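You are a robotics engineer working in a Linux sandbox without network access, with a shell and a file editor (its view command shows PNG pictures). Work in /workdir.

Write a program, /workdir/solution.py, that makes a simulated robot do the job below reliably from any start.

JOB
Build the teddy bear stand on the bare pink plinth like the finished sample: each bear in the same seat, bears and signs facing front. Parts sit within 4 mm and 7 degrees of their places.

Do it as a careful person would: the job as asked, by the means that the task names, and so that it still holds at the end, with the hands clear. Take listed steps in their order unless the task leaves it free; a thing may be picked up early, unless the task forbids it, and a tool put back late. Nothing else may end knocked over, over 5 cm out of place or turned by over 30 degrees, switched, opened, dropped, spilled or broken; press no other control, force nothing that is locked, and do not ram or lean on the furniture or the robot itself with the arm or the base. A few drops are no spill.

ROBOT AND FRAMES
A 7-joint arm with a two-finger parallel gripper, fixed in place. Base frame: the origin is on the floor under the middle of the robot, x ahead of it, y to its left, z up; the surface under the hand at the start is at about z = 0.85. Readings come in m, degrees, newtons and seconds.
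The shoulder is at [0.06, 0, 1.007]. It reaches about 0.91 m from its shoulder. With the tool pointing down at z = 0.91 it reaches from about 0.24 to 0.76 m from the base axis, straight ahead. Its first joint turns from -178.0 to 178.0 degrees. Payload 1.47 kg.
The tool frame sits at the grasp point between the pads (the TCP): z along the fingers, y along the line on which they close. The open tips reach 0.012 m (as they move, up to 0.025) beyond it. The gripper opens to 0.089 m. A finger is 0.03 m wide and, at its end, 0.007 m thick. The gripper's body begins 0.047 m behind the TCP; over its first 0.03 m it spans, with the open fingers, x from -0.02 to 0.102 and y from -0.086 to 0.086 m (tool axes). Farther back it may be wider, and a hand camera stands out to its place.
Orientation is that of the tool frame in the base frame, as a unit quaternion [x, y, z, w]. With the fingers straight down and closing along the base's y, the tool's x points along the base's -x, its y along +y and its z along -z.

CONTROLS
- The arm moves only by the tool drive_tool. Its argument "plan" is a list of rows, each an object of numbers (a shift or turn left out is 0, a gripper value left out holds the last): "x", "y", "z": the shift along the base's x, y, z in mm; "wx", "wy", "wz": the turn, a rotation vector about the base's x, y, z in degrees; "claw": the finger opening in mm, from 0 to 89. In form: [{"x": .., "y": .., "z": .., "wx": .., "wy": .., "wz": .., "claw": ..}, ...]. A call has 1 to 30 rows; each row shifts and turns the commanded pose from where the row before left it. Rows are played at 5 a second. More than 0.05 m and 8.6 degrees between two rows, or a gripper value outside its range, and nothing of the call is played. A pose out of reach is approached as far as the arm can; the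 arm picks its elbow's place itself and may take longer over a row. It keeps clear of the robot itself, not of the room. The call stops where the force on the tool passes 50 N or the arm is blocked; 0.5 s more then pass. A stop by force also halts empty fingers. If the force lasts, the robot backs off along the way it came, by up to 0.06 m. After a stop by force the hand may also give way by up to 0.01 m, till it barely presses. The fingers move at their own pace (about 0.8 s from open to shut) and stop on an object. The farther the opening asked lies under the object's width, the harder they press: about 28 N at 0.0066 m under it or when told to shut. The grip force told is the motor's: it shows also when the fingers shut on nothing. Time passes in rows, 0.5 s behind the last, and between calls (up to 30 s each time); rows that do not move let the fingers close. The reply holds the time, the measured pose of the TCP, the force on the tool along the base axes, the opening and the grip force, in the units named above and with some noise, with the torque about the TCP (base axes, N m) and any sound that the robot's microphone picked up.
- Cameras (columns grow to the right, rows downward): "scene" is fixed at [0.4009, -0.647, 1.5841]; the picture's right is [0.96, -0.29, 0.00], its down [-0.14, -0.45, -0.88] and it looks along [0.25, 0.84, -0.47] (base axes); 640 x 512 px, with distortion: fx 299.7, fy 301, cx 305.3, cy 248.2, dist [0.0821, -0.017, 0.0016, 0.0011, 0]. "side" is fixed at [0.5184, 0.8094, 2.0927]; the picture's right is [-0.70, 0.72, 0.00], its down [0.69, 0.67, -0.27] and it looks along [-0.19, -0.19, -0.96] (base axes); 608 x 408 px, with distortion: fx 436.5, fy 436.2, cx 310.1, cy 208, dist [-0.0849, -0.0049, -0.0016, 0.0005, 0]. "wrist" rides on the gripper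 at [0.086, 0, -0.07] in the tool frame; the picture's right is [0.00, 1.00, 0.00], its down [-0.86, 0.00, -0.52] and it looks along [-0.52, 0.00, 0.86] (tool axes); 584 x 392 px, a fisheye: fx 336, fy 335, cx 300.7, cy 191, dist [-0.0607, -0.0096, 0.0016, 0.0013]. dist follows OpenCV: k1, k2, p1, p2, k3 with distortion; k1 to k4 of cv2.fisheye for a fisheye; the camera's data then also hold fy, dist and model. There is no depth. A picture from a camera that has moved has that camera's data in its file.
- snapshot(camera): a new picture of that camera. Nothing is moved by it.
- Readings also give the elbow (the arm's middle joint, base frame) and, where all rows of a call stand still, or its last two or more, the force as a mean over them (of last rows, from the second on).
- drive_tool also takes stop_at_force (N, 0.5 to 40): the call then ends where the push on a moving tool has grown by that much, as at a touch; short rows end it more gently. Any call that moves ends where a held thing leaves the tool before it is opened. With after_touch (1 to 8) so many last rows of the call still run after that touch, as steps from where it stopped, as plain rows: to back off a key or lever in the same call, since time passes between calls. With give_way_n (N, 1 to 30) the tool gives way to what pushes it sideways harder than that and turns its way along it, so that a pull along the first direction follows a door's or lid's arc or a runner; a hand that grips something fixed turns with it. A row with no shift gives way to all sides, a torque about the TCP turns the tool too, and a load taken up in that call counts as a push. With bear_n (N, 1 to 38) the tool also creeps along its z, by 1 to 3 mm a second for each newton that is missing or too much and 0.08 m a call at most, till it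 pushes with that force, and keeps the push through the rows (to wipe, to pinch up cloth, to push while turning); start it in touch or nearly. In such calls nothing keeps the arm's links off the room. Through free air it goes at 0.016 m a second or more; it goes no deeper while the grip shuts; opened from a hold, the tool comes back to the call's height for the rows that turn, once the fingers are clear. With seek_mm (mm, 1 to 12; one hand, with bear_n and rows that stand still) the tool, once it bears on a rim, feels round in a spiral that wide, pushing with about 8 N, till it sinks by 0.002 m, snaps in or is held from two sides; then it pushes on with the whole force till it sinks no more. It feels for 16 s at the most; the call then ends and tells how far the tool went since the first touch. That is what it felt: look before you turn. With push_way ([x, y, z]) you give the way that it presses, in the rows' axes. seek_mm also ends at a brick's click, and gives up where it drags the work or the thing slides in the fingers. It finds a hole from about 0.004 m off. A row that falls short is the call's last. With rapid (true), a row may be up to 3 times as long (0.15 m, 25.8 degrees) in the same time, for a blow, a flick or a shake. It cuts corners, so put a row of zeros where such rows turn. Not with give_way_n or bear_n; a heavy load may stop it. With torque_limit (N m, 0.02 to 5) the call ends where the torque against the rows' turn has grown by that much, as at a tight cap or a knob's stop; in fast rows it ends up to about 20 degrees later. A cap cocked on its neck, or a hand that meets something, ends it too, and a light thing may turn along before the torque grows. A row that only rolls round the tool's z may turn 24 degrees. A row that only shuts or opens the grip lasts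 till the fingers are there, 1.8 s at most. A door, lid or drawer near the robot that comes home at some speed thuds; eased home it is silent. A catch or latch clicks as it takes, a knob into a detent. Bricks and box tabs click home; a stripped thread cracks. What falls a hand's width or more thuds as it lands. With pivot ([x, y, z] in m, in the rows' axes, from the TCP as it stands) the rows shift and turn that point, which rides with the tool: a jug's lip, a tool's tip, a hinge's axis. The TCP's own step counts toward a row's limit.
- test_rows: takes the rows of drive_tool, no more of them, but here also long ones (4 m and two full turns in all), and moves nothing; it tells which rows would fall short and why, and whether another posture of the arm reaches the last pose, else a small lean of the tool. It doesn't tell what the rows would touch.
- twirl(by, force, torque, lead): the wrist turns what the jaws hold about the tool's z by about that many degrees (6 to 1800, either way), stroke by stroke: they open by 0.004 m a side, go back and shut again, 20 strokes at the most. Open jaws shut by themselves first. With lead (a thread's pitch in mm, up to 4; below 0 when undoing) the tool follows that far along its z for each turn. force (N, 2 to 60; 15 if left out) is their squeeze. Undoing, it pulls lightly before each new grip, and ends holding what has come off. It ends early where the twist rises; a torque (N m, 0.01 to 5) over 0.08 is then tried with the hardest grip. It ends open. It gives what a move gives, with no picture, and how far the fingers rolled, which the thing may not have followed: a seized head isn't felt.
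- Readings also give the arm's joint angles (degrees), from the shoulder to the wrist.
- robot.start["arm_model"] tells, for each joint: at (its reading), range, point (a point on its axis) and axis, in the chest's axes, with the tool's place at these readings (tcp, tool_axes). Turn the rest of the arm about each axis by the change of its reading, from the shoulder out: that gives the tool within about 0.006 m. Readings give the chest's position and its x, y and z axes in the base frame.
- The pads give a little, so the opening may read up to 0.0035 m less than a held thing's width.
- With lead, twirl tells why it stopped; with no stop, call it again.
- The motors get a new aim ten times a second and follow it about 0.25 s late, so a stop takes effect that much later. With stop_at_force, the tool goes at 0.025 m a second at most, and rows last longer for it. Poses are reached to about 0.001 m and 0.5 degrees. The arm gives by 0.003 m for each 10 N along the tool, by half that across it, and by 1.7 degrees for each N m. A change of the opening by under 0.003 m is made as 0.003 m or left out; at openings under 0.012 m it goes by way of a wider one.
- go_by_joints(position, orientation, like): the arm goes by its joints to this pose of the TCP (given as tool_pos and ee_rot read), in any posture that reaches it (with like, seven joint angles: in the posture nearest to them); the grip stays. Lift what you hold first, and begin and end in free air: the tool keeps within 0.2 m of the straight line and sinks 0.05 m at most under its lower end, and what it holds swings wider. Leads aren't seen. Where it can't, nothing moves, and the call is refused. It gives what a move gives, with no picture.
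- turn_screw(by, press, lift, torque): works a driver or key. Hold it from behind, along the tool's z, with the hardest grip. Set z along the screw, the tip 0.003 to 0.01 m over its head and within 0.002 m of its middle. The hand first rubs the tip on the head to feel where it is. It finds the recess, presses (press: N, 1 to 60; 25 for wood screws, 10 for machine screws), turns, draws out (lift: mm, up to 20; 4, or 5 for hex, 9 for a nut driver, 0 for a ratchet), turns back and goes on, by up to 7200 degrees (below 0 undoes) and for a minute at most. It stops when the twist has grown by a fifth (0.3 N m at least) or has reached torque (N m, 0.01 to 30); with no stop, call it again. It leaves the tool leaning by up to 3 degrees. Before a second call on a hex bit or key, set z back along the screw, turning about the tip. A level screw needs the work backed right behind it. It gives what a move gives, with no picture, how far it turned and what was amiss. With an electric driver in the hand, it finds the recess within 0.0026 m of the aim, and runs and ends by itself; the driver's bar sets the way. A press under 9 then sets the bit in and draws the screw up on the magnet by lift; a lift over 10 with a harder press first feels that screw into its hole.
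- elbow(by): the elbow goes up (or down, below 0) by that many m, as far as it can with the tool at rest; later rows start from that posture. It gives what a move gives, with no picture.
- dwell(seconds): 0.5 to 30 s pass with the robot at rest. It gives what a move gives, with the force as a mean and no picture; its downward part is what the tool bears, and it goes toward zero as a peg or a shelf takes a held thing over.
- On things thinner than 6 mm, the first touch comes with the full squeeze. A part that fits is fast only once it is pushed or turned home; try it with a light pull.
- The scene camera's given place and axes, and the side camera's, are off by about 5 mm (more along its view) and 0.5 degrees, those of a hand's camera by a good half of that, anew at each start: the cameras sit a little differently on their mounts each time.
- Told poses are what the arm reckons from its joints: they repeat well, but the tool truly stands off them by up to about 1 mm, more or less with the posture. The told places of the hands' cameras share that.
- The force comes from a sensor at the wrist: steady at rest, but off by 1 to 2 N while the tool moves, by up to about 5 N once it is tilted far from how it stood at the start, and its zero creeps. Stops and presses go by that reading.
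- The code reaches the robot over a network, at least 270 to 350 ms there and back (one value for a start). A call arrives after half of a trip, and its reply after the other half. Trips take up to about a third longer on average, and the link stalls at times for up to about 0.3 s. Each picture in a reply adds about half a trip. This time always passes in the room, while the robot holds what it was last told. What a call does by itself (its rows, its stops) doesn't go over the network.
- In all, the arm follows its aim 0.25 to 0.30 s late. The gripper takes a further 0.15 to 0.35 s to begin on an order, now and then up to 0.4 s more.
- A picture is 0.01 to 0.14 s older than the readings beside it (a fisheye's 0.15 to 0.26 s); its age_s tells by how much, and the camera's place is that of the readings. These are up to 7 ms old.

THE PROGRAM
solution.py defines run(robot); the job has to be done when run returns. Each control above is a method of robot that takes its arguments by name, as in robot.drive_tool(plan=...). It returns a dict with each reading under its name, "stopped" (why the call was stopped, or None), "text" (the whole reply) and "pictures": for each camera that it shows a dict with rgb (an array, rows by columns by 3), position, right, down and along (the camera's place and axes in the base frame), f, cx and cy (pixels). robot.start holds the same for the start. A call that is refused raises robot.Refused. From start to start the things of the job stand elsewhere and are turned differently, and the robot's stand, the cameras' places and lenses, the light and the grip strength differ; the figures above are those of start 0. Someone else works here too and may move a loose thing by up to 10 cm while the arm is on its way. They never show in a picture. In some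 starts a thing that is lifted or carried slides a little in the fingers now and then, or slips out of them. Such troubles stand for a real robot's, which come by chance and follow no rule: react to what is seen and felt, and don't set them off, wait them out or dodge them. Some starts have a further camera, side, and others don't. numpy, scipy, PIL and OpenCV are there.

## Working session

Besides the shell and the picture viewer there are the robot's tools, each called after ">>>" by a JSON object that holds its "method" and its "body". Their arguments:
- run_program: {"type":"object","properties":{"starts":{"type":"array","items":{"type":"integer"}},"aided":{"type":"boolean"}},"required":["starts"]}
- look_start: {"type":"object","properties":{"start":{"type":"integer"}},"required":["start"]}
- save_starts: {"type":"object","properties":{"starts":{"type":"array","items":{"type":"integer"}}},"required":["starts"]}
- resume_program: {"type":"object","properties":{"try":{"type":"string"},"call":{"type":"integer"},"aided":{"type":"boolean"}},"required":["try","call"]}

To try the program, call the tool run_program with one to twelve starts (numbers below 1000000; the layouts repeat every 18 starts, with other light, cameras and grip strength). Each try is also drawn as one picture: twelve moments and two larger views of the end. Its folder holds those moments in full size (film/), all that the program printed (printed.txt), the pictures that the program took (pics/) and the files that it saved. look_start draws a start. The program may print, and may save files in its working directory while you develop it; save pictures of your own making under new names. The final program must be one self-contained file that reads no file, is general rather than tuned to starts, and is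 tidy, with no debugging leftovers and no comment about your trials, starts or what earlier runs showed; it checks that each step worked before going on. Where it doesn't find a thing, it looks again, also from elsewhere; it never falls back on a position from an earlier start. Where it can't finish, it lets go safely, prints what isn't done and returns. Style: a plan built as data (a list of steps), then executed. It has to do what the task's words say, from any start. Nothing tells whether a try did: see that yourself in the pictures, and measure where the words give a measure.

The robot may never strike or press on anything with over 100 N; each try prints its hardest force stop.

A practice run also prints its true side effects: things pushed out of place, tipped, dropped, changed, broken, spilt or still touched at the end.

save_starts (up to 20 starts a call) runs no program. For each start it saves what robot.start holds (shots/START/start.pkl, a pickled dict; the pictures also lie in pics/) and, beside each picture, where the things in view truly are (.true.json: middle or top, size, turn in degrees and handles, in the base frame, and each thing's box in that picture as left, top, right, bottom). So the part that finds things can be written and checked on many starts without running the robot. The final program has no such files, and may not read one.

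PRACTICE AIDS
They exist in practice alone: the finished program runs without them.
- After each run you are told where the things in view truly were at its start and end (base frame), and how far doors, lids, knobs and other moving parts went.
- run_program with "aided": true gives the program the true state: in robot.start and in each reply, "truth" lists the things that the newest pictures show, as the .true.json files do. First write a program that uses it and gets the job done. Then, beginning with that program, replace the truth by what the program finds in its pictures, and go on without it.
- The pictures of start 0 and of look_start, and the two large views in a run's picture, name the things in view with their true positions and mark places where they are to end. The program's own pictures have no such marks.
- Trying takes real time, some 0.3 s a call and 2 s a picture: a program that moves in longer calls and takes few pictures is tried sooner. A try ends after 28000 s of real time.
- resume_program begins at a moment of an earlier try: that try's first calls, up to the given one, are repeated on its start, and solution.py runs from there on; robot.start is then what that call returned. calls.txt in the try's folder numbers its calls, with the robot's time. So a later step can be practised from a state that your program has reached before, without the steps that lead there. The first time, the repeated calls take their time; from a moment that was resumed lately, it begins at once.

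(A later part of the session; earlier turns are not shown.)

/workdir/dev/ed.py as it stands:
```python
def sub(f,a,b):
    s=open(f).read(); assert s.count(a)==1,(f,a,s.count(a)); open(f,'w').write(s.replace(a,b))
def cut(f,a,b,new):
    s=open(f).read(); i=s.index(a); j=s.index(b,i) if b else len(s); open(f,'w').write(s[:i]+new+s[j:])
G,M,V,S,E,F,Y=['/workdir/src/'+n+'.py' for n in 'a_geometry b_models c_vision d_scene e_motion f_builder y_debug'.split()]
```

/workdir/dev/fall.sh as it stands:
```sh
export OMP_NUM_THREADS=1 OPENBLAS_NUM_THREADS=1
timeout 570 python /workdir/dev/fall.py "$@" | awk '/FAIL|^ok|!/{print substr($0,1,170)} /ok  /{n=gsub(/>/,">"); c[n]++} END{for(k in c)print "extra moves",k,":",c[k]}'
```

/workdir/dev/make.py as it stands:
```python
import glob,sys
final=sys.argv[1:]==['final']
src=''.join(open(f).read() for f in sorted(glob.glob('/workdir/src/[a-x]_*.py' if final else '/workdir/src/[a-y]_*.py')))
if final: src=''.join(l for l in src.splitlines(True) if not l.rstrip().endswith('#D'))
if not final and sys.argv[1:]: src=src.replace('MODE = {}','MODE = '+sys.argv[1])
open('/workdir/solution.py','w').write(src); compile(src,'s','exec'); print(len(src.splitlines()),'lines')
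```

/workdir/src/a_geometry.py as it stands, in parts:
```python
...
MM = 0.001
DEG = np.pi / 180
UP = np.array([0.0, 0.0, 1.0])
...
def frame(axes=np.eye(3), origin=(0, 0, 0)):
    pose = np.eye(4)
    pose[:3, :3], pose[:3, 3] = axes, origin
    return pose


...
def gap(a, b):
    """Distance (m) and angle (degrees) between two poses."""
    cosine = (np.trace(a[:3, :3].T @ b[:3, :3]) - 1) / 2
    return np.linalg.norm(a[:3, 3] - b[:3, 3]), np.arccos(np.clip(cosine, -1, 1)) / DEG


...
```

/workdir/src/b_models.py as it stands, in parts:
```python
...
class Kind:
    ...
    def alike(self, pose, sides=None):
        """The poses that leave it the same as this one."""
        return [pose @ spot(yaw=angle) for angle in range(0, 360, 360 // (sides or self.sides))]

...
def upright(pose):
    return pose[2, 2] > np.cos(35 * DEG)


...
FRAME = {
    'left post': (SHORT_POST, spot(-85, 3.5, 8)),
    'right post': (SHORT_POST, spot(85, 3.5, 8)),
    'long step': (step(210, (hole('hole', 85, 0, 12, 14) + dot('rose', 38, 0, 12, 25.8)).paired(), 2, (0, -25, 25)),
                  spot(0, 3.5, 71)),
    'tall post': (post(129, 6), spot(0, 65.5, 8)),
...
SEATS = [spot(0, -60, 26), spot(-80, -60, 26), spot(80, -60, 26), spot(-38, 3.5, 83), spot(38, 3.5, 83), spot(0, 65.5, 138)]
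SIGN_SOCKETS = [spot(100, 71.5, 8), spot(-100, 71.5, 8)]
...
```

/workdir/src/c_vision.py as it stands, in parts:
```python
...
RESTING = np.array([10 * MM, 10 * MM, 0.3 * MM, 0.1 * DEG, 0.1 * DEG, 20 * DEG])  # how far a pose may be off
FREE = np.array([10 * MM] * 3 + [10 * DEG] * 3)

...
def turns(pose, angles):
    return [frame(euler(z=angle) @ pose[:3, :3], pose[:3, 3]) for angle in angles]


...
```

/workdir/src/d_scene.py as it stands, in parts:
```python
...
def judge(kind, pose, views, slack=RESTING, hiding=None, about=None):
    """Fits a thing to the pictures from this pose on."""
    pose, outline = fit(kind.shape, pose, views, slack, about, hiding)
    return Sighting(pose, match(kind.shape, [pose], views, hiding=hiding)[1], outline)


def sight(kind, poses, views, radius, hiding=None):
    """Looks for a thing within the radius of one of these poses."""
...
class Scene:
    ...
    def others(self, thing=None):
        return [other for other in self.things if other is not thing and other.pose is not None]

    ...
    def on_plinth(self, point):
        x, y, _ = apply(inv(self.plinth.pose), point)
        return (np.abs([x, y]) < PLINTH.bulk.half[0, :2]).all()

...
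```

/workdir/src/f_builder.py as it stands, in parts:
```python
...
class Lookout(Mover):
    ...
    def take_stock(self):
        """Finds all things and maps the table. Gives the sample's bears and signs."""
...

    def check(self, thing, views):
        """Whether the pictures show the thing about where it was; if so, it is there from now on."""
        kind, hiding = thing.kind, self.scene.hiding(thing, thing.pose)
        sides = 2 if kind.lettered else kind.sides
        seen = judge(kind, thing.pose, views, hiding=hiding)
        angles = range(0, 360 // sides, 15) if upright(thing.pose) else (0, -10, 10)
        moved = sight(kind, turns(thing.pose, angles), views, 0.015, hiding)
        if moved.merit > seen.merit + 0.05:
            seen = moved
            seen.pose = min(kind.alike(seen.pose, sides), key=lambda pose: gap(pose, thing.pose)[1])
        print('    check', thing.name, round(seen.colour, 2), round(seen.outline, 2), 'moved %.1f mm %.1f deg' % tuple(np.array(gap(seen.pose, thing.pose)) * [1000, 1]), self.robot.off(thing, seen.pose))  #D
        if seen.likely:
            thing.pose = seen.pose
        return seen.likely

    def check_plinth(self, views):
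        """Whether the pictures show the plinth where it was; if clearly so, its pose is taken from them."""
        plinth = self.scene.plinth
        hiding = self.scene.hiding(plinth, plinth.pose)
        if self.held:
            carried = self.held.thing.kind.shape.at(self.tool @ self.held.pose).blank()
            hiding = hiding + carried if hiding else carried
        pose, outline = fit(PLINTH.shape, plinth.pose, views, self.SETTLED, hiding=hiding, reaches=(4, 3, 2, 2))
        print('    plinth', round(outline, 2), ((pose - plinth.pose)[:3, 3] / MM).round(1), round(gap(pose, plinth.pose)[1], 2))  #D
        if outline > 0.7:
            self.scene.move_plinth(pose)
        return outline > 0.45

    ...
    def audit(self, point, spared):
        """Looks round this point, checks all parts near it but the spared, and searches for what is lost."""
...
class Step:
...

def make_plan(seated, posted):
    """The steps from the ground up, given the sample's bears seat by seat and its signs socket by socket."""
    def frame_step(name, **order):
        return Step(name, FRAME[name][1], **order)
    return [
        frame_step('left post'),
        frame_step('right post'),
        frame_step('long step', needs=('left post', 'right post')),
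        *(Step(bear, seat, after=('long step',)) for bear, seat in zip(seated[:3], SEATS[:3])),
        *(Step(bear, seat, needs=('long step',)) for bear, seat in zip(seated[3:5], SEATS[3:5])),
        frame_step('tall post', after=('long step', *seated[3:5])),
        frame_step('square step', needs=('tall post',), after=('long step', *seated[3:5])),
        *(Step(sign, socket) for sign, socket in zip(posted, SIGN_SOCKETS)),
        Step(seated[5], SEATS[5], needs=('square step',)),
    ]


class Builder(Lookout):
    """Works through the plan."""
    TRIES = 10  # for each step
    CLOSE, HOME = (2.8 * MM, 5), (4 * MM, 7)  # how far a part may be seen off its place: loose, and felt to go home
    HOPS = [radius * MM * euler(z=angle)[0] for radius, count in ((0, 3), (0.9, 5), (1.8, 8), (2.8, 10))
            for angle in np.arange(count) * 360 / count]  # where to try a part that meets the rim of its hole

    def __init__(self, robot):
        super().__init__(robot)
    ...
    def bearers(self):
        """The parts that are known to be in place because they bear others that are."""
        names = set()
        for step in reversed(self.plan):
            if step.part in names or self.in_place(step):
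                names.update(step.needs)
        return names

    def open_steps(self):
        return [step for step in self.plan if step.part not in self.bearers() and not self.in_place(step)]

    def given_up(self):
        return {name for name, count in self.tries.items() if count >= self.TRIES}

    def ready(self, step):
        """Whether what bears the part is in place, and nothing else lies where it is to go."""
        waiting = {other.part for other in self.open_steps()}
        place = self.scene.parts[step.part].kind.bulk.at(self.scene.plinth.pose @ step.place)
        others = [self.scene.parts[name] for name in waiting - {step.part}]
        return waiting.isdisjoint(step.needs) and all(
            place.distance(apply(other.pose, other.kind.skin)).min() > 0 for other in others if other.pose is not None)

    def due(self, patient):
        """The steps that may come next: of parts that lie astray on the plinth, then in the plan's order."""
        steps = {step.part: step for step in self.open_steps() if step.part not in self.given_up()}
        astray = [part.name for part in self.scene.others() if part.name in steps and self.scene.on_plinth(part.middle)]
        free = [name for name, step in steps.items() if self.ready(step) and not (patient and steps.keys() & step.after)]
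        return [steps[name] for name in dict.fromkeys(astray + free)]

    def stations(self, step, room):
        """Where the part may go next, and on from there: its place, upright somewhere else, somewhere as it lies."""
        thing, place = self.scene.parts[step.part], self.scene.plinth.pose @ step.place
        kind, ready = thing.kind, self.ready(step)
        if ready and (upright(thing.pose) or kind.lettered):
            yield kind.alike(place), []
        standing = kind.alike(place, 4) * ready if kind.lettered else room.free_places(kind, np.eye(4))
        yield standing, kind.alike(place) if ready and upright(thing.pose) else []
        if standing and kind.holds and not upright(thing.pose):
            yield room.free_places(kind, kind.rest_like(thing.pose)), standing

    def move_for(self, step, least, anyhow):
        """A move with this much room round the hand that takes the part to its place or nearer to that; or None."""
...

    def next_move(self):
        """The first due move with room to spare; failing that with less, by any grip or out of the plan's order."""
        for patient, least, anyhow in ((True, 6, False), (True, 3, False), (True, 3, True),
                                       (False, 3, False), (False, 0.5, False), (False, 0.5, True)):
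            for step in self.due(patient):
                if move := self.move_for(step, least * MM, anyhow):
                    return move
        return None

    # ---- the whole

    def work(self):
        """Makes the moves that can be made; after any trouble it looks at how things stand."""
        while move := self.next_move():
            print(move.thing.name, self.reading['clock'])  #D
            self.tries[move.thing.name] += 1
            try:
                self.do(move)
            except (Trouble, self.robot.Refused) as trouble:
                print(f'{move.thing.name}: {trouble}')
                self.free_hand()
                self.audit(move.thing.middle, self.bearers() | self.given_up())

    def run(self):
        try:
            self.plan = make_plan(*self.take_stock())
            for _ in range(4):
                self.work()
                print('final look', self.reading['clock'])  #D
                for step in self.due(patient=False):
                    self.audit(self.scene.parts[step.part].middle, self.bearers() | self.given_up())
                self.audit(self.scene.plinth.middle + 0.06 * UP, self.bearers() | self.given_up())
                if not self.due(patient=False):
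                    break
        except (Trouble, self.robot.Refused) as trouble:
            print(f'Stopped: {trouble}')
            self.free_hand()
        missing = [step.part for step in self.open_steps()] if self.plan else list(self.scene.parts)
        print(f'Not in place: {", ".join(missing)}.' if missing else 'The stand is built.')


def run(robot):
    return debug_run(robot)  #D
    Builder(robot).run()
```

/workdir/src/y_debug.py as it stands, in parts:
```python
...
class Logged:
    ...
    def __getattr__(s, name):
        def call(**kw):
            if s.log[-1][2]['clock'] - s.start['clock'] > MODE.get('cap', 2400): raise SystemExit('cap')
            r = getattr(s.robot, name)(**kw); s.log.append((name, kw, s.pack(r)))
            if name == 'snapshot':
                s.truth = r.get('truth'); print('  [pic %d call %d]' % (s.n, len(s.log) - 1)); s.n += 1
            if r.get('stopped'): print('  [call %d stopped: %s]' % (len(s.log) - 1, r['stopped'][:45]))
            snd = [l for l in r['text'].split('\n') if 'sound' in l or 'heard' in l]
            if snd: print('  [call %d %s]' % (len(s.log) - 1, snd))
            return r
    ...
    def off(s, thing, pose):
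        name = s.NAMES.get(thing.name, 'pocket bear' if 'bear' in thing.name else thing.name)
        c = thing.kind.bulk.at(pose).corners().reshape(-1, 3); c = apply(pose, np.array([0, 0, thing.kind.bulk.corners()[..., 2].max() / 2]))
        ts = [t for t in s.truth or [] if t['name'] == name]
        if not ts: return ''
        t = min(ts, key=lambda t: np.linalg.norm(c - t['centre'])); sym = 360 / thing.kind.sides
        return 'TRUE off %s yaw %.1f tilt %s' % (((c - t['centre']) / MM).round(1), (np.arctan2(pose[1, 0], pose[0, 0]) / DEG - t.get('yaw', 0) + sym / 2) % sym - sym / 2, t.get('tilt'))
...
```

```bash
cd /workdir && cat > /tmp/e.py <<'EOF'
exec(open('/workdir/dev/ed.py').read())
cut(F,'    def due(','    def stations(','''    def due(self, patient):
        """The steps that may come next, in the plan's order."""
        steps = {step.part: step for step in self.open_steps() if step.part not in self.given_up()}
        return [step for step in steps.values() if self.ready(step) and not (patient and steps.keys() & step.after)]

    def astray(self):
        """The steps whose parts are on the plinth but not in their places."""
        names = {thing.name for thing in self.scene.others() if self.scene.on_plinth(thing.middle)} - self.given_up()
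        return [step for step in self.open_steps() if step.part in names]

''')
cut(F,'    def next_move(','    # ---- the whole','''    def next_move(self):
        """The first due move with room to spare; failing that with less, by any grip or out of the plan's order."""
        roomy, tight = [(6, False), (3, False), (3, True)], [(0.5, False), (0.5, True)]
        for steps, levels in ((self.astray(), roomy + tight), (self.due(True), roomy), (self.due(False), roomy[1:] + tight)):
            for (least, anyhow), step in itertools.product(levels, steps):
                if move := self.move_for(step, least * MM, anyhow):
                    return move
        return None

''')
cut(F,'def make_plan','class Builder','''def make_plan(seated, posted):
    """The steps from the ground up, given the sample's bears seat by seat and its signs socket by socket."""
    def frame_step(name, **order):
        return Step(name, FRAME[name][1], **order)
    middle_tier = ('long step', *seated[3:5])
    return [
        frame_step('left post'),
        frame_step('right post'),
        frame_step('long step', needs=('left post', 'right post')),
        *(Step(bear, seat, after=('long step',)) for bear, seat in zip(seated[:3], SEATS[:3])),
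        *(Step(bear, seat, needs=('long step',)) for bear, seat in zip(seated[3:5], SEATS[3:5])),
        frame_step('tall post', after=middle_tier),
        frame_step('square step', needs=('tall post',), after=middle_tier),
        *(Step(sign, socket, after=middle_tier) for sign, socket in zip(posted, SIGN_SOCKETS)),
        Step(seated[5], SEATS[5], needs=('square step',)),
    ]


''')
cut(F,'    def run(self):','        except (Trouble, self.robot.Refused) as trouble:\n            print(f\'Stopped','''    def run(self):
        try:
            self.plan = make_plan(*self.take_stock())
            for _ in range(4):
                self.work()
                print('final look', self.reading['clock'])  #D
                for step in self.due(patient=False):
                    self.audit(self.scene.parts[step.part].middle, self.bearers() | self.given_up())
                self.audit(self.scene.plinth.middle + 0.06 * UP, self.bearers() | self.given_up())
                if not self.due(patient=False) and not self.astray():
                    break
''')
# checks
sub(V,'''FREE = np.array(''','''LYING = np.array([10 * MM, 10 * MM, 1 * MM, 3 * DEG, 3 * DEG, 20 * DEG])
FREE = np.array(''')
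cut(F,'    def check(self, thing, views):','    def check_plinth(','''    def check(self, thing, views):
        """Whether the pictures show the thing about where it was; if so, it is there from now on."""
        kind, hiding, standing = thing.kind, self.scene.hiding(thing, thing.pose), upright(thing.pose)
        sides, about = 2 if kind.lettered else kind.sides, frame(origin=thing.middle)
        seen = judge(kind, thing.pose, views, RESTING if standing else LYING, hiding, about)
        moved = sight(kind, turns(thing.pose, range(0, 360 // sides, 15) if standing else (0, -10, 10)), views, 0.015, hiding)
        if moved.merit > seen.merit + 0.05:
            seen = moved
            seen.pose = min(kind.alike(seen.pose, sides), key=lambda pose: gap(pose, thing.pose)[1])
        print('    check', thing.name, round(seen.colour, 2), round(seen.outline, 2), 'moved %.1f mm %.1f deg' % tuple(np.array(gap(seen.pose, thing.pose)) * [1000, 1]), self.robot.off(thing, seen.pose))  #D
        unmoved = np.less(gap(seen.pose, thing.pose), (2 * MM, 3)).all() and seen.colour > 0 and seen.outline > 0.55
        if seen.likely or unmoved:
            thing.pose = seen.pose
        return seen.likely or unmoved

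''')
EOF
python /tmp/e.py; sh dev/fall.sh post 0 51
```

```text
45 L14 ok   tall post r0.67 z0.024 up[-1.  0.  0.] sale_sign heart_sign tall_post!there is no clear way(6)>T tall_post!there is no clear way(6)>T tall_post(5)>T tall_post
50 L16 FAIL tall post r0.54 z0.026 up[-1.  0.  0.] sale_sign heart_sign  88s
ok 50 of 51 mean 17.7 s
extra moves 1 : 23
extra moves 2 : 26
extra moves 3 : 1
```

```bash
cd /workdir && export OMP_NUM_THREADS=1 OPENBLAS_NUM_THREADS=1 && (python dev/dry.py 0 1 2 3 4 5 6 7 8 > /tmp/a.txt & python dev/dry.py 9 10 11 12 13 14 15 16 > /tmp/b.txt; wait); cat /tmp/a.txt /tmp/b.txt | sed 's/_post//g;s/_step//g;s/_sign//g' | cut -c1-170
```

```text
0 left right long yellow red purple pink white tall square sale heart brown | OPEN [] 11 s
1 left right long yellow red purple pink white tall square sale heart brown | OPEN [] 12 s
2 left yellow red purple tall right(7) long(6) pink white square sale heart brown | OPEN [] 24 s
3 left yellow red purple tall square brown sale heart right | OPEN ['long step', 'pink bear', 'white bear'] 63 s
4 left right long yellow red purple>T purple pink white tall square sale heart brown | OPEN [] 15 s
5 right yellow red purple tall square brown sale left heart | OPEN ['long step', 'pink bear', 'white bear'] 129 s
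6 left right(5) long(5) yellow red purple pink white tall square sale heart brown | OPEN [] 14 s
7 left right long yellow red purple pink white tall square sale sale heart brown | OPEN [] 13 s
8 left right long yellow red purple pink white tall square sale heart brown | OPEN [] 12 s
9 left right long yellow red purple pink white tall square sale heart brown | OPEN [] 12 s
10 left right(3) long yellow red purple pink white tall square sale heart brown | OPEN [] 13 s
11 left right long yellow red purple pink white tall square sale heart brown | OPEN [] 13 s
12 left yellow red purple tall square brown sale right!there is no clear way(3) right(4) heart | OPEN ['long step', 'pink bear', 'white bear'] 133 s
13 left right long yellow red purple pink white tall square sale heart brown | OPEN [] 13 s
14 left right long(4) yellow red purple pink white tall square sale heart brown | OPEN [] 13 s
15 left yellow red purple tall square brown sale right(3) heart | OPEN ['long step', 'pink bear', 'white bear'] 124 s
16 right yellow red purple tall square brown sale left(6)>T left heart | OPEN ['long step', 'pink bear', 'white bear'] 103 s
```

```bash
cd /workdir && export OMP_NUM_THREADS=1 OPENBLAS_NUM_THREADS=1 && sed -i 's/Step(sign, socket, after=middle_tier)/Step(sign, socket)/' src/f_builder.py && (python dev/dry.py 0 1 2 3 4 5 6 7 8 > /tmp/a.txt & python dev/dry.py 9 10 11 12 13 14 15 16 > /tmp/b.txt; wait); cat /tmp/a.txt /tmp/b.txt | sed 's/_post//g;s/_step//g;s/_sign//g' | cut -c1-170
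```

```text
0 left right long yellow red purple pink white tall square sale heart brown | OPEN [] 10 s
1 left right long yellow red purple pink white tall square sale heart brown | OPEN [] 11 s
2 left sale heart yellow red purple tall right(7) long(5) pink white square brown | OPEN [] 32 s
3 left sale heart right long yellow red purple pink white tall square brown | OPEN [] 17 s
4 left right long yellow red purple>T purple pink white tall square sale heart brown | OPEN [] 13 s
5 right sale left long yellow red purple pink white tall square(8) heart brown | OPEN [] 14 s
6 left sale heart right(7) long(4) yellow red purple pink white tall square brown | OPEN [] 15 s
7 left right long yellow red purple pink white tall square sale sale heart brown | OPEN [] 12 s
8 left right long yellow red purple pink white tall square sale heart brown | OPEN [] 12 s
9 left right long yellow red purple pink white tall square sale heart brown | OPEN [] 11 s
10 left sale right long yellow red purple(7) pink white tall square(8) heart brown | OPEN [] 13 s
11 left right long yellow red purple pink white tall square sale heart brown | OPEN [] 12 s
12 left sale heart right(6) long yellow red purple pink white tall square brown | OPEN [] 14 s
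13 left right long yellow red purple pink white tall square sale heart brown | OPEN [] 11 s
14 left right sale heart long(4) yellow red purple>T purple pink white tall square brown | OPEN [] 18 s
15 left sale heart right(7) long(7) yellow red purple pink white tall square brown | OPEN [] 13 s
16 right sale left(6) long yellow red purple pink white tall square(8) heart brown | OPEN [] 15 s
```

```bash
cd /workdir && python dev/make.py "{'drop':[['red bear','yellow bear','purple bear','pink bear','white bear','brown bear'],['left post','right post','tall post','sale sign','heart sign','long step','square step']],'far':0.8,'salt':2,'cap':1700}"
```

```text
1883 lines
```

>>> {"method": "run_program", "body": {"starts": [19,20,29,33,34,35], "aided": true}}

```text
start 19: the program ran to its end; ended at 6 s after 4 calls; force stops 0; side effects: none; picture: runs/029_start19/film.png
truly, at the start (base frame, m): bear stand plinth middle [0.303, 0.415, 0.863], turned -46.0 degrees; short post middle [0.342, 0.652, 0.887], turned -3.0 degrees; short post middle [0.369, 0.562, 0.887], turned -151.0 degrees; tall post middle [0.106, 0.654, 0.92], turned -45.0 degrees; long step middle [0.017, 0.593, 0.856], turned -26.0 degrees; square step middle [0.667, 0.256, 0.856], turned -6.0 degrees; heart sign middle [0.182, 0.663, 0.936], turned -45.0 degrees; sale sign middle [0.114, 0.73, 0.943], turned -45.0 degrees; pocket bear middle [0.62, 0.112, 0.887], turned -51.0 degrees; pocket bear middle [0.558, 0.366, 0.887], turned -136.0 degrees; pocket bear middle [0.425, 0.247, 0.887], turned 93.0 degrees; pocket bear middle [0.564, 0.201, 0.887], turned -117.0 degrees; pocket bear middle [0.495, 0.128, 0.887], turned -156.0 degrees; pocket bear middle [0.479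, 0.315, 0.887], turned -49.0 degrees
truly, at the end (base frame, m): bear stand plinth middle [0.303, 0.415, 0.863], turned -46.0 degrees; short post middle [0.342, 0.652, 0.887], turned -3.0 degrees; short post middle [0.369, 0.562, 0.887], turned -151.0 degrees; tall post middle [0.106, 0.654, 0.92], turned -45.0 degrees; long step middle [0.017, 0.593, 0.856], turned -26.0 degrees; square step middle [0.667, 0.256, 0.856], turned -6.0 degrees; heart sign middle [0.182, 0.663, 0.936], turned -45.0 degrees; sale sign middle [0.114, 0.73, 0.943], turned -45.0 degrees; pocket bear middle [0.62, 0.112, 0.887], turned -51.0 degrees; pocket bear middle [0.558, 0.366, 0.887], turned -136.0 degrees; pocket bear middle [0.425, 0.247, 0.887], turned 93.0 degrees; pocket bear middle [0.564, 0.201, 0.887], turned -117.0 degrees; pocket bear middle [0.495, 0.128, 0.887], turned -156.0 degrees; pocket bear middle [0.479, 0.315, 0.887], turned -49.0 degrees; tester cap middle [0.785, 0.248, 0.951], turned -45.0 degrees; little teddy bear middle [0.671, 0.378, 0.907]
KeyError: 'clock'
cpu 0 pics 1 KeyError('clock')

start 20: the program ran to its end; ended at 6 s after 4 calls; force stops 0; side effects: none; picture: runs/029_start20/film.png
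truly, at the start (base frame, m): bear stand plinth middle [0.482, 0.166, 0.863], turned -92.0 degrees; short post middle [0.654, 0.171, 0.887], turned 0.0 degrees; short post middle [0.474, 0.559, 0.887], turned -108.0 degrees; tall post middle [0.475, 0.425, 0.92], turned -93.0 degrees; long step middle [0.398, 0.441, 0.856], turned -92.0 degrees; square step middle [0.428, -0.365, 0.856], turned -55.0 degrees; heart sign middle [0.532, 0.374, 0.936], turned -93.0 degrees; sale sign middle [0.537, 0.47, 0.943], turned -93.0 degrees; pocket bear middle [0.373, -0.271, 0.887], turned -85.0 degrees; pocket bear middle [0.566, -0.161, 0.887], turned -83.0 degrees; pocket bear middle [0.398, -0.028, 0.887], turned -63.0 degrees; pocket bear middle [0.527, -0.247, 0.887], turned -78.0 degrees; pocket bear middle [0.484, -0.15, 0.887], turned -88.0 degrees; pocket bear middle [0.552, -0.067, 0.887], turned 80.0 degrees; little teddy bear middle [0.681, 0.019, 0.907]; little teddy bear middle [0.692, -0.157, 0.907]
truly, at the end (base frame, m): bear stand plinth middle [0.482, 0.166, 0.863], turned -92.0 degrees; short post middle [0.654, 0.171, 0.887], turned 0.0 degrees; short post middle [0.474, 0.559, 0.887], turned -108.0 degrees; tall post middle [0.475, 0.425, 0.92], turned -93.0 degrees; long step middle [0.398, 0.441, 0.856], turned -92.0 degrees; square step middle [0.428, -0.365, 0.856], turned -55.0 degrees; heart sign middle [0.532, 0.374, 0.936], turned -93.0 degrees; sale sign middle [0.537, 0.47, 0.943], turned -93.0 degrees; pocket bear middle [0.373, -0.271, 0.887], turned -85.0 degrees; pocket bear middle [0.566, -0.161, 0.887], turned -83.0 degrees; pocket bear middle [0.398, -0.028, 0.887], turned -63.0 degrees; pocket bear middle [0.527, -0.247, 0.887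], turned -78.0 degrees; pocket bear middle [0.484, -0.15, 0.887], turned -88.0 degrees; pocket bear middle [0.552, -0.067, 0.887], turned 80.0 degrees; little teddy bear middle [0.681, 0.019, 0.907]; little teddy bear middle [0.692, -0.157, 0.907]
KeyError: 'clock'
cpu 0 pics 1 KeyError('clock')

start 29: the program ran to its end; ended at 6 s after 4 calls; force stops 0; side effects: none; picture: runs/029_start29/film.png
truly, at the start (base frame, m): bear stand plinth middle [0.401, 0.382, 0.863], turned -53.0 degrees; short post middle [0.426, 0.678, 0.887], turned 36.0 degrees; short post middle [0.54, 0.543, 0.887], turned 132.0 degrees; tall post middle [0.233, 0.583, 0.92], turned -52.0 degrees; long step middle [0.131, 0.575, 0.856], turned -46.0 degrees; square step middle [0.777, 0.039, 0.856], turned 146.0 degrees; heart sign middle [0.309, 0.583, 0.936], turned -52.0 degrees; sale sign middle [0.25, 0.658, 0.943], turned -52.0 degrees; pocket bear middle [0.666, 0.026, 0.887], turned -46.0 degrees; pocket bear middle [0.678, 0.236, 0.887], turned -19.0 degrees; pocket bear middle [0.504, 0.193, 0.887], turned 40.0 degrees; pocket bear middle [0.745, 0.149, 0.887], turned -49.0 degrees; pocket bear middle [0.593, 0.143, 0.887], turned -50.0 degrees; pocket bear middle [0.588, 0.266, 0.887], turned -39.0 degrees; post holder middle [0.255, 0.601, 0.862], turned -52.0 degrees; little teddy bear middle [0.311, 0.79, 0.904]
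truly, at the end (base frame, m): bear stand plinth middle [0.401, 0.382, 0.863], turned -53.0 degrees; short post middle [0.426, 0.678, 0.887], turned 36.0 degrees; short post middle [0.54, 0.543, 0.887], turned 132.0 degrees; tall post middle [0.233, 0.583, 0.92], turned -52.0 degrees; long step middle [0.131, 0.575, 0.856], turned -46.0 degrees; square step middle [0.777, 0.039, 0.856], turned 146.0 degrees; heart sign middle [0.309, 0.583, 0.936], turned -52.0 degrees; sale sign middle [0.25, 0.658, 0.943], turned -52.0 degrees; pocket bear middle [0.666, 0.026, 0.887], turned -46.0 degrees; pocket bear middle [0.678, 0.236, 0.887], turned -19.0 degrees; pocket bear middle [0.504, 0.193, 0.887], turned 40.0 degrees; pocket bear middle [0.745, 0.149, 0.887], turned -49.0 degrees; pocket bear middle [0.593, 0.143, 0.887], turned -50.0 degrees; pocket bear middle [0.588, 0.266, 0.887], turned -39.0 degrees; post holder middle [0.255, 0.601, 0.862], turned -52.0 degrees
KeyError: 'clock'
cpu 0 pics 1 KeyError('clock')

start 33: the program ran to its end; ended at 6 s after 4 calls; force stops 0; side effects: none; picture: runs/029_start33/film.png
truly, at the start (base frame, m): bear stand plinth middle [0.278, 0.417, 0.863], turned -49.0 degrees; short post middle [0.095, 0.724, 0.887], turned -177.0 degrees; short post middle [-0.064, 0.537, 0.887], turned 151.0 degrees; tall post middle [0.066, 0.609, 0.92], turned -46.0 degrees; long step middle [0.013, 0.55, 0.856], turned -44.0 degrees; square step middle [0.709, -0.033, 0.856], turned -57.0 degrees; heart sign middle [0.142, 0.616, 0.936], turned -46.0 degrees; sale sign middle [0.076, 0.685, 0.943], turned -46.0 degrees; pocket bear middle [0.524, 0.025, 0.887], turned -27.0 degrees; pocket bear middle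 [0.533, 0.233, 0.887], turned -152.0 degrees; pocket bear middle [0.384, 0.22, 0.887], turned -31.0 degrees; pocket bear middle [0.579, 0.151, 0.887], turned 160.0 degrees; pocket bear middle [0.452, 0.16, 0.887], turned -80.0 degrees; pocket bear middle [0.482, 0.327, 0.887], turned -50.0 degrees; little teddy bear middle [0.503, 0.46, 0.907]; post holder middle [0.086, 0.628, 0.862], turned -46.0 degrees
truly, at the end (base frame, m): bear stand plinth middle [0.278, 0.417, 0.863], turned -49.0 degrees; short post middle [0.095, 0.724, 0.887], turned -177.0 degrees; short post middle [-0.064, 0.537, 0.887], turned 151.0 degrees; tall post middle [0.066, 0.609, 0.92], turned -46.0 degrees; long step middle [0.013, 0.55, 0.856], turned -44.0 degrees; square step middle [0.709, -0.033, 0.856], turned -57.0 degrees; heart sign middle [0.142, 0.616, 0.936], turned -46.0 degrees; sale sign middle [0.076, 0.685, 0.943], turned -46.0 degrees; pocket bear middle [0.524, 0.025, 0.887], turned -27.0 degrees; pocket bear middle [0.533, 0.233, 0.887], turned -152.0 degrees; pocket bear middle [0.384, 0.22, 0.887], turned -31.0 degrees; pocket bear middle [0.579, 0.151, 0.887], turned 160.0 degrees; pocket bear middle [0.452, 0.16, 0.887], turned -80.0 degrees; pocket bear middle [0.482, 0.327, 0.887], turned -50.0 degrees; little teddy bear middle [0.503, 0.46, 0.907]; post holder middle [0.086, 0.628, 0.862], turned -46.0 degrees
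KeyError: 'clock'
cpu 0 pics 1 KeyError('clock')

start 34: the program ran to its end; ended at 6 s after 4 calls; force stops 0; side effects: none; picture: runs/029_start34/film.png
truly, at the start (base frame, m): bear stand plinth middle [0.457, 0.386, 0.863], turned -47.0 degrees; short post middle [0.237, 0.744, 0.887], turned -180.0 degrees; short post middle [0.273, 0.361, 0.887], turned 164.0 degrees; tall post middle [0.284, 0.58, 0.92], turned -58.0 degrees; long step middle [0.165, 0.55, 0.856], turned -47.0 degrees; square step middle [0.737, 0.092, 0.856], turned -166.0 degrees; heart sign middle [0.36, 0.572, 0.936], turned -58.0 degrees; sale sign middle [0.309, 0.653, 0.943], turned -58.0 degrees; pocket bear middle [0.672, 0.017, 0.887], turned -23.0 degrees; pocket bear middle [0.693, 0.218, 0.887], turned -62.0 degrees; pocket bear middle [0.523, 0.155, 0.887], turned -29.0 degrees; pocket bear middle [0.814, 0.173, 0.887], turned -76.0 degrees; pocket bear middle [0.61, 0.092, 0.887], turned -41.0 degrees; pocket bear middle [0.589, 0.24, 0.887], turned -107.0 degrees; post holder middle [0.307, 0.595, 0.862], turned -58.0 degrees
truly, at the end (base frame, m): bear stand plinth middle [0.457, 0.386, 0.863], turned -47.0 degrees; short post middle [0.237, 0.744, 0.887], turned -180.0 degrees; short post middle [0.273, 0.361, 0.887], turned 164.0 degrees; tall post middle [0.284, 0.58, 0.92], turned -58.0 degrees; long step middle [0.165, 0.55, 0.856], turned -47.0 degrees; square step middle [0.737, 0.092, 0.856], turned -166.0 degrees; heart sign middle [0.36, 0.572, 0.936], turned -58.0 degrees; sale sign middle [0.309, 0.653, 0.943], turned -58.0 degrees; pocket bear middle [0.672, 0.017, 0.887], turned -23.0 degrees; pocket bear middle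 [0.693, 0.218, 0.887], turned -62.0 degrees; pocket bear middle [0.523, 0.155, 0.887], turned -29.0 degrees; pocket bear middle [0.814, 0.173, 0.887], turned -76.0 degrees; pocket bear middle [0.61, 0.092, 0.887], turned -41.0 degrees; pocket bear middle [0.589, 0.24, 0.887], turned -107.0 degrees; post holder middle [0.307, 0.595, 0.862], turned -58.0 degrees
KeyError: 'clock'
cpu 0 pics 1 KeyError('clock')

start 35: the program ran to its end; ended at 8 s after 5 calls; force stops 0; side effects: none; picture: runs/029_start35/film.png
truly, at the start (base frame, m): bear stand plinth middle [0.284, 0.44, 0.863], turned -45.0 degrees; short post middle [0.213, 0.729, 0.887], turned 140.0 degrees; short post middle [0.319, 0.671, 0.887], turned 65.0 degrees; tall post middle [0.092, 0.65, 0.92], turned -42.0 degrees; long step middle [0.032, 0.605, 0.856], turned -46.0 degrees; square step middle [0.654, 0.025, 0.856], turned 32.0 degrees; heart sign middle [0.168, 0.662, 0.936], turned -42.0 degrees; sale sign middle [0.097, 0.727, 0.943], turned -42.0 degrees; pocket bear middle [0.543, 0.119, 0.887], turned -34.0 degrees; pocket bear middle [0.532, 0.247, 0.887], turned -3.0 degrees; pocket bear middle [0.38, 0.214, 0.887], turned -50.0 degrees; pocket bear middle [0.633, 0.142, 0.887], turned -46.0 degrees; pocket bear middle [0.468, 0.168, 0.887], turned -76.0 degrees; pocket bear middle [0.439, 0.313, 0.887], turned -56.0 degrees; little teddy bear middle [0.671, 0.378, 0.907]
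truly, at the end (base frame, m): bear stand plinth middle [0.284, 0.44, 0.863], turned -45.0 degrees; short post middle [0.213, 0.729, 0.887], turned 140.0 degrees; short post middle [0.319, 0.671, 0.887], turned 65.0 degrees; tall post middle [0.092, 0.65, 0.92], turned -42.0 degrees; long step middle [0.032, 0.605, 0.856], turned -46.0 degrees; square step middle [0.654, 0.025, 0.856], turned 32.0 degrees; heart sign middle [0.168, 0.662, 0.936], turned -42.0 degrees; sale sign middle [0.097, 0.727, 0.943], turned -42.0 degrees; pocket bear middle [0.543, 0.119, 0.887], turned -34.0 degrees; pocket bear middle [0.532, 0.247, 0.887], turned -3.0 degrees; pocket bear middle [0.38, 0.214, 0.887], turned -50.0 degrees; pocket bear middle [0.633, 0.142, 0.887], turned -46.0 degrees; pocket bear middle [0.468, 0.168, 0.887], turned -76.0 degrees; pocket bear middle [0.439, 0.313, 0.887], turned -56.0 degrees; tester cap middle [0.785, 0.248, 0.951], turned -45.0 degrees; little teddy bear middle [0.671, 0.378, 0.907]
KeyError: 'clock'
cpu 0 pics 1 KeyError('clock')
```

```bash
cd /workdir && cat > /tmp/e.py <<'EOF'
exec(open('/workdir/dev/ed.py').read())
sub(Y,"s.log[-1][2]['clock'] - s.start['clock']","s.log[-1][2].get('clock', 0) - s.start['clock']")
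EOF
python /tmp/e.py; python dev/make.py "{'drop':[['red bear','yellow bear','purple bear','pink bear','white bear','brown bear'],['left post','right post','tall post','sale sign','heart sign','long step','square step']],'far':0.8,'salt':2,'cap':1700}"
```

```text
1883 lines
```

>>> {"method": "run_program", "body": {"starts": [19,20,29,33,34,35], "aided": true}}

```text
start 19: the program ran to its end; ended at 720 s after 401 calls; force stops 0; side effects: none; picture: runs/030_start19/film.png
truly, at the start (base frame, m): bear stand plinth middle [0.303, 0.415, 0.863], turned -46.0 degrees; short post middle [0.342, 0.652, 0.887], turned -3.0 degrees; short post middle [0.369, 0.562, 0.887], turned -151.0 degrees; tall post middle [0.106, 0.654, 0.92], turned -45.0 degrees; long step middle [0.017, 0.593, 0.856], turned -26.0 degrees; square step middle [0.667, 0.256, 0.856], turned -6.0 degrees; heart sign middle [0.182, 0.663, 0.936], turned -45.0 degrees; sale sign middle [0.114, 0.73, 0.943], turned -45.0 degrees; pocket bear middle [0.62, 0.112, 0.887], turned -51.0 degrees; pocket bear middle [0.558, 0.366, 0.887], turned -136.0 degrees; pocket bear middle [0.425, 0.247, 0.887], turned 93.0 degrees; pocket bear middle [0.564, 0.201, 0.887], turned -117.0 degrees; pocket bear middle [0.495, 0.128, 0.887], turned -156.0 degrees; pocket bear middle [0.479, 0.315, 0.887], turned -49.0 degrees
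truly, at the end (base frame, m): bear stand plinth middle [0.303, 0.415, 0.863], turned -46.0 degrees; short post middle [0.246, 0.479, 0.895], turned -46.0 degrees; short post middle [0.364, 0.357, 0.895], turned -135.0 degrees; tall post middle [0.35, 0.461, 0.922], turned -45.0 degrees; long step middle [0.305, 0.417, 0.927], turned -46.0 degrees; square step middle [0.35, 0.461, 0.982], turned -46.0 degrees; heart sign middle [0.285, 0.537, 0.938], turned -46.0 degrees; sale sign middle [0.424, 0.393, 0.945], turned -46.0 degrees; pocket bear middle [0.349, 0.46, 1.025], turned -46.0 degrees; pocket bear middle [0.278, 0.445, 0.97], turned -47.0 degrees; pocket bear middle [0.331, 0.389, 0.97], turned -45.0 degrees; pocket bear middle [0.203, 0.431, 0.913], turned -46.0 degrees; pocket bear middle [0.259, 0.373, 0.913], turned -46.0 degrees; pocket bear middle [0.314, 0.316, 0.913], turned -46.0 degrees; post holder middle [0.126, 0.674, 0.862], turned -45.0 degrees; little teddy bear middle [0.539, 0.495, 0.907]
The stand is built.
cpu 101 pics 128 None

start 20: the program ran to its end; ended at 1709 s after 742 calls; force stops 0; side effects: none; picture: runs/030_start20/film.png
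truly, at the start (base frame, m): bear stand plinth middle [0.482, 0.166, 0.863], turned -92.0 degrees; short post middle [0.654, 0.171, 0.887], turned 0.0 degrees; short post middle [0.474, 0.559, 0.887], turned -108.0 degrees; tall post middle [0.475, 0.425, 0.92], turned -93.0 degrees; long step middle [0.398, 0.441, 0.856], turned -92.0 degrees; square step middle [0.428, -0.365, 0.856], turned -55.0 degrees; heart sign middle [0.532, 0.374, 0.936], turned -93.0 degrees; sale sign middle [0.537, 0.47, 0.943], turned -93.0 degrees; pocket bear middle [0.373, -0.271, 0.887], turned -85.0 degrees; pocket bear middle [0.566, -0.161, 0.887], turned -83.0 degrees; pocket bear middle [0.398, -0.028, 0.887], turned -63.0 degrees; pocket bear middle [0.527, -0.247, 0.887], turned -78.0 degrees; pocket bear middle [0.484, -0.15, 0.887], turned -88.0 degrees; pocket bear middle [0.552, -0.067, 0.887], turned 80.0 degrees; little teddy bear middle [0.681, 0.019, 0.907]; little teddy bear middle [0.692, -0.157, 0.907]
truly, at the end (base frame, m): bear stand plinth middle [0.482, 0.166, 0.863], turned -92.0 degrees; short post middle [0.489, 0.252, 0.895], turned -2.0 degrees; short post middle [0.484, 0.081, 0.895], turned -92.0 degrees; tall post middle [0.548, 0.165, 0.922], turned -92.0 degrees; long step middle [0.486, 0.166, 0.927], turned -92.0 degrees; square step middle [0.548, 0.164, 0.982], turned -2.0 degrees; heart sign middle [0.557, 0.264, 0.938], turned -91.0 degrees; sale sign middle [0.551, 0.065, 0.945], turned -92.0 degrees; pocket bear middle [0.547, 0.165, 1.025], turned -91.0 degrees; pocket bear middle [0.485, 0.205, 0.97], turned -92.0 degrees; pocket bear middle [0.483, 0.129, 0.97], turned -91.0 degrees; pocket bear middle [0.424, 0.248, 0.913],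 turned -91.0 degrees; pocket bear middle [0.449, -0.131, 0.887], turned 119.0 degrees; pocket bear middle [0.419, 0.088, 0.913], turned -91.0 degrees; little teddy bear middle [0.681, 0.019, 0.907]; little teddy bear middle [0.692, -0.157, 0.907]
SystemExit: cap
cpu 684 pics 236 SystemExit('cap')

start 29: the program ran to its end; ended at 915 s after 520 calls; force stops 0; side effects: none; picture: runs/030_start29/film.png
truly, at the start (base frame, m): bear stand plinth middle [0.401, 0.382, 0.863], turned -53.0 degrees; short post middle [0.426, 0.678, 0.887], turned 36.0 degrees; short post middle [0.54, 0.543, 0.887], turned 132.0 degrees; tall post middle [0.233, 0.583, 0.92], turned -52.0 degrees; long step middle [0.131, 0.575, 0.856], turned -46.0 degrees; square step middle [0.777, 0.039, 0.856], turned 146.0 degrees; heart sign middle [0.309, 0.583, 0.936], turned -52.0 degrees; sale sign middle [0.25, 0.658, 0.943], turned -52.0 degrees; pocket bear middle [0.666, 0.026, 0.887], turned -46.0 degrees; pocket bear middle [0.678, 0.236, 0.887], turned -19.0 degrees; pocket bear middle [0.504, 0.193, 0.887], turned 40.0 degrees; pocket bear middle [0.745, 0.149, 0.887], turned -49.0 degrees; pocket bear middle [0.593, 0.143, 0.887], turned -50.0 degrees; pocket bear middle [0.588, 0.266, 0.887], turned -39.0 degrees; post holder middle [0.255, 0.601, 0.862], turned -52.0 degrees; little teddy bear middle [0.311, 0.79, 0.904]
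truly, at the end (base frame, m): bear stand plinth middle [0.401, 0.382, 0.863], turned -53.0 degrees; short post middle [0.456, 0.317, 0.895], turned 38.0 degrees; short post middle [0.352, 0.452, 0.895], turned 127.0 degrees; tall post middle [0.453, 0.422, 0.922], turned -53.0 degrees; long step middle [0.404, 0.385, 0.927], turned -53.0 degrees; square step middle [0.453, 0.422, 0.982], turned 128.0 degrees; heart sign middle [0.398, 0.505, 0.938], turned -53.0 degrees; sale sign middle [0.519, 0.345, 0.945], turned -53.0 degrees; pocket bear middle [0.452, 0.421, 1.025], turned -52.0 degrees; pocket bear middle [0.381, 0.414, 0.97], turned -52.0 degrees; pocket bear middle [0.427, 0.353, 0.97], turned -51.0 degrees; pocket bear middle [0.305, 0.408, 0.913], turned -52.0 degrees; pocket bear middle [0.353, 0.345, 0.913], turned -52.0 degrees; pocket bear middle [0.402, 0.281, 0.913], turned -52.0 degrees; post holder middle [0.255, 0.601, 0.862], turned -52.0 degrees; little teddy bear middle [0.644, 0.464, 0.907]
The stand is built.
cpu 119 pics 166 None

start 33: the program ran to its end; ended at 1704 s after 739 calls; force stops 0; side effects: none; picture: runs/030_start33/film.png
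truly, at the start (base frame, m): bear stand plinth middle [0.278, 0.417, 0.863], turned -49.0 degrees; short post middle [0.095, 0.724, 0.887], turned -177.0 degrees; short post middle [-0.064, 0.537, 0.887], turned 151.0 degrees; tall post middle [0.066, 0.609, 0.92], turned -46.0 degrees; long step middle [0.013, 0.55, 0.856], turned -44.0 degrees; square step middle [0.709, -0.033, 0.856], turned -57.0 degrees; heart sign middle [0.142, 0.616, 0.936], turned -46.0 degrees; sale sign middle [0.076, 0.685, 0.943], turned -46.0 degrees; pocket bear middle [0.524, 0.025, 0.887], turned -27.0 degrees; pocket bear middle [0.533, 0.233, 0.887], turned -152.0 degrees; pocket bear middle [0.384, 0.22, 0.887], turned -31.0 degrees; pocket bear middle [0.579, 0.151, 0.887], turned 160.0 degrees; pocket bear middle [0.452, 0.16, 0.887], turned -80.0 degrees; pocket bear middle [0.482, 0.327, 0.887], turned -50.0 degrees; little teddy bear middle [0.503, 0.46, 0.907]; post holder middle [0.086, 0.628, 0.862], turned -46.0 degrees
truly, at the end (base frame, m): bear stand plinth middle [0.308, 0.306, 0.863], turned -54.0 degrees; short post middle [0.36, 0.239, 0.895], turned 36.0 degrees; short post middle [0.262, 0.377, 0.895], turned 125.0 degrees; tall post middle [0.361, 0.344, 0.922], turned -54.0 degrees; long step middle [0.311, 0.308, 0.927], turned -55.0 degrees; square step middle [0.709, -0.032, 0.856], turned -57.0 degrees; heart sign middle [0.309, 0.428, 0.938], turned -54.0 degrees; sale sign middle [0.425, 0.267, 0.945], turned -54.0 degrees; pocket bear middle [0.524, 0.025, 0.887], turned -27.0 degrees; pocket bear middle [0.288, 0.338, 0.97], turned -54.0 degrees; pocket bear middle [0.396, 0.171, 0.887], turned -22.0 degrees; pocket bear middle [0.213,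 0.336, 0.913], turned -54.0 degrees; pocket bear middle [0.259, 0.271, 0.913], turned -55.0 degrees; pocket bear middle [0.493, 0.318, 0.887], turned -14.0 degrees; tester cap middle [0.749, 0.212, 0.951], turned -45.0 degrees; little teddy bear middle [0.635, 0.343, 0.907]
SystemExit: cap
cpu 595 pics 230 SystemExit('cap')

start 34: the program ran to its end; ended at 1701 s after 862 calls; force stops 0; side effects: none; picture: runs/030_start34/film.png
truly, at the start (base frame, m): bear stand plinth middle [0.457, 0.386, 0.863], turned -47.0 degrees; short post middle [0.237, 0.744, 0.887], turned -180.0 degrees; short post middle [0.273, 0.361, 0.887], turned 164.0 degrees; tall post middle [0.284, 0.58, 0.92], turned -58.0 degrees; long step middle [0.165, 0.55, 0.856], turned -47.0 degrees; square step middle [0.737, 0.092, 0.856], turned -166.0 degrees; heart sign middle [0.36, 0.572, 0.936], turned -58.0 degrees; sale sign middle [0.309, 0.653, 0.943], turned -58.0 degrees; pocket bear middle [0.672, 0.017, 0.887], turned -23.0 degrees; pocket bear middle [0.693, 0.218, 0.887], turned -62.0 degrees; pocket bear middle [0.523, 0.155, 0.887], turned -29.0 degrees; pocket bear middle [0.814, 0.173, 0.887], turned -76.0 degrees; pocket bear middle [0.61, 0.092, 0.887], turned -41.0 degrees; pocket bear middle [0.589, 0.24, 0.887], turned -107.0 degrees; post holder middle [0.307, 0.595, 0.862], turned -58.0 degrees
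truly, at the end (base frame, m): bear stand plinth middle [0.455, 0.385, 0.863], turned -47.0 degrees; short post middle [0.402, 0.451, 0.896], turned 133.0 degrees; short post middle [0.517, 0.326, 0.895], turned 133.0 degrees; tall post middle [0.601, 0.192, 0.86], turned -61.0 degrees; long step middle [0.445, 0.377, 0.906], turned -47.0 degrees; square step middle [0.739, 0.093, 0.856], turned -165.0 degrees; heart sign middle [0.44, 0.506, 0.938], turned -47.0 degrees; sale sign middle [0.576, 0.36, 0.945], turned -47.0 degrees; pocket bear middle [0.673, 0.014, 0.887], turned -20.0 degrees; pocket bear middle [0.388, 0.378, 0.917], turned -40.0 degrees; pocket bear middle [0.44, 0.323, 0.924], turned -58.0 degrees; pocket bear middle [0.353, 0.399, 0.913], turned -54.0 degrees; pocket bear middle [0.407, 0.341, 0.913], turned -41.0 degrees; pocket bear middle [0.464, 0.283, 0.913], turned -44.0 degrees; little teddy bear middle [0.68, 0.424, 0.907]; little teddy bear middle [0.812, 0.308, 0.907]
SystemExit: cap
cpu 523 pics 280 SystemExit('cap')

start 35: the program ran to its end; ended at 782 s after 449 calls; force stops 0; side effects: none; picture: runs/030_start35/film.png
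truly, at the start (base frame, m): bear stand plinth middle [0.284, 0.44, 0.863], turned -45.0 degrees; short post middle [0.213, 0.729, 0.887], turned 140.0 degrees; short post middle [0.319, 0.671, 0.887], turned 65.0 degrees; tall post middle [0.092, 0.65, 0.92], turned -42.0 degrees; long step middle [0.032, 0.605, 0.856], turned -46.0 degrees; square step middle [0.654, 0.025, 0.856], turned 32.0 degrees; heart sign middle [0.168, 0.662, 0.936], turned -42.0 degrees; sale sign middle [0.097, 0.727, 0.943], turned -42.0 degrees; pocket bear middle [0.543, 0.119, 0.887], turned -34.0 degrees; pocket bear middle [0.532, 0.247, 0.887], turned -3.0 degrees; pocket bear middle [0.38, 0.214, 0.887], turned -50.0 degrees; pocket bear middle [0.633, 0.142, 0.887], turned -46.0 degrees; pocket bear middle [0.468, 0.168, 0.887], turned -76.0 degrees; pocket bear middle [0.439, 0.313, 0.887], turned -56.0 degrees; little teddy bear middle [0.671, 0.378, 0.907]
truly, at the end (base frame, m): bear stand plinth middle [0.284, 0.44, 0.863], turned -45.0 degrees; short post middle [0.346, 0.383, 0.895], turned 135.0 degrees; short post middle [0.226, 0.504, 0.895], turned 45.0 degrees; tall post middle [0.33, 0.487, 0.922], turned -45.0 degrees; long step middle [0.286, 0.443, 0.927], turned -46.0 degrees; square step middle [0.331, 0.487, 0.982], turned 45.0 degrees; heart sign middle [0.265, 0.562, 0.938], turned -45.0 degrees; sale sign middle [0.405, 0.42, 0.945], turned -45.0 degrees; pocket bear middle [0.33, 0.486, 1.025], turned -45.0 degrees; pocket bear middle [0.258, 0.47, 0.97], turned -45.0 degrees; pocket bear middle [0.313, 0.415, 0.97], turned -46.0 degrees; pocket bear middle [0.185, 0.454, 0.913], turned -45.0 degrees; pocket bear middle [0.24, 0.397, 0.913],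 turned -50.0 degrees; pocket bear middle [0.297, 0.341, 0.913], turned -45.0 degrees; post holder middle [0.111, 0.671, 0.862], turned -42.0 degrees; little teddy bear middle [0.539, 0.495, 0.907]
The stand is built.
cpu 87 pics 141 None
```

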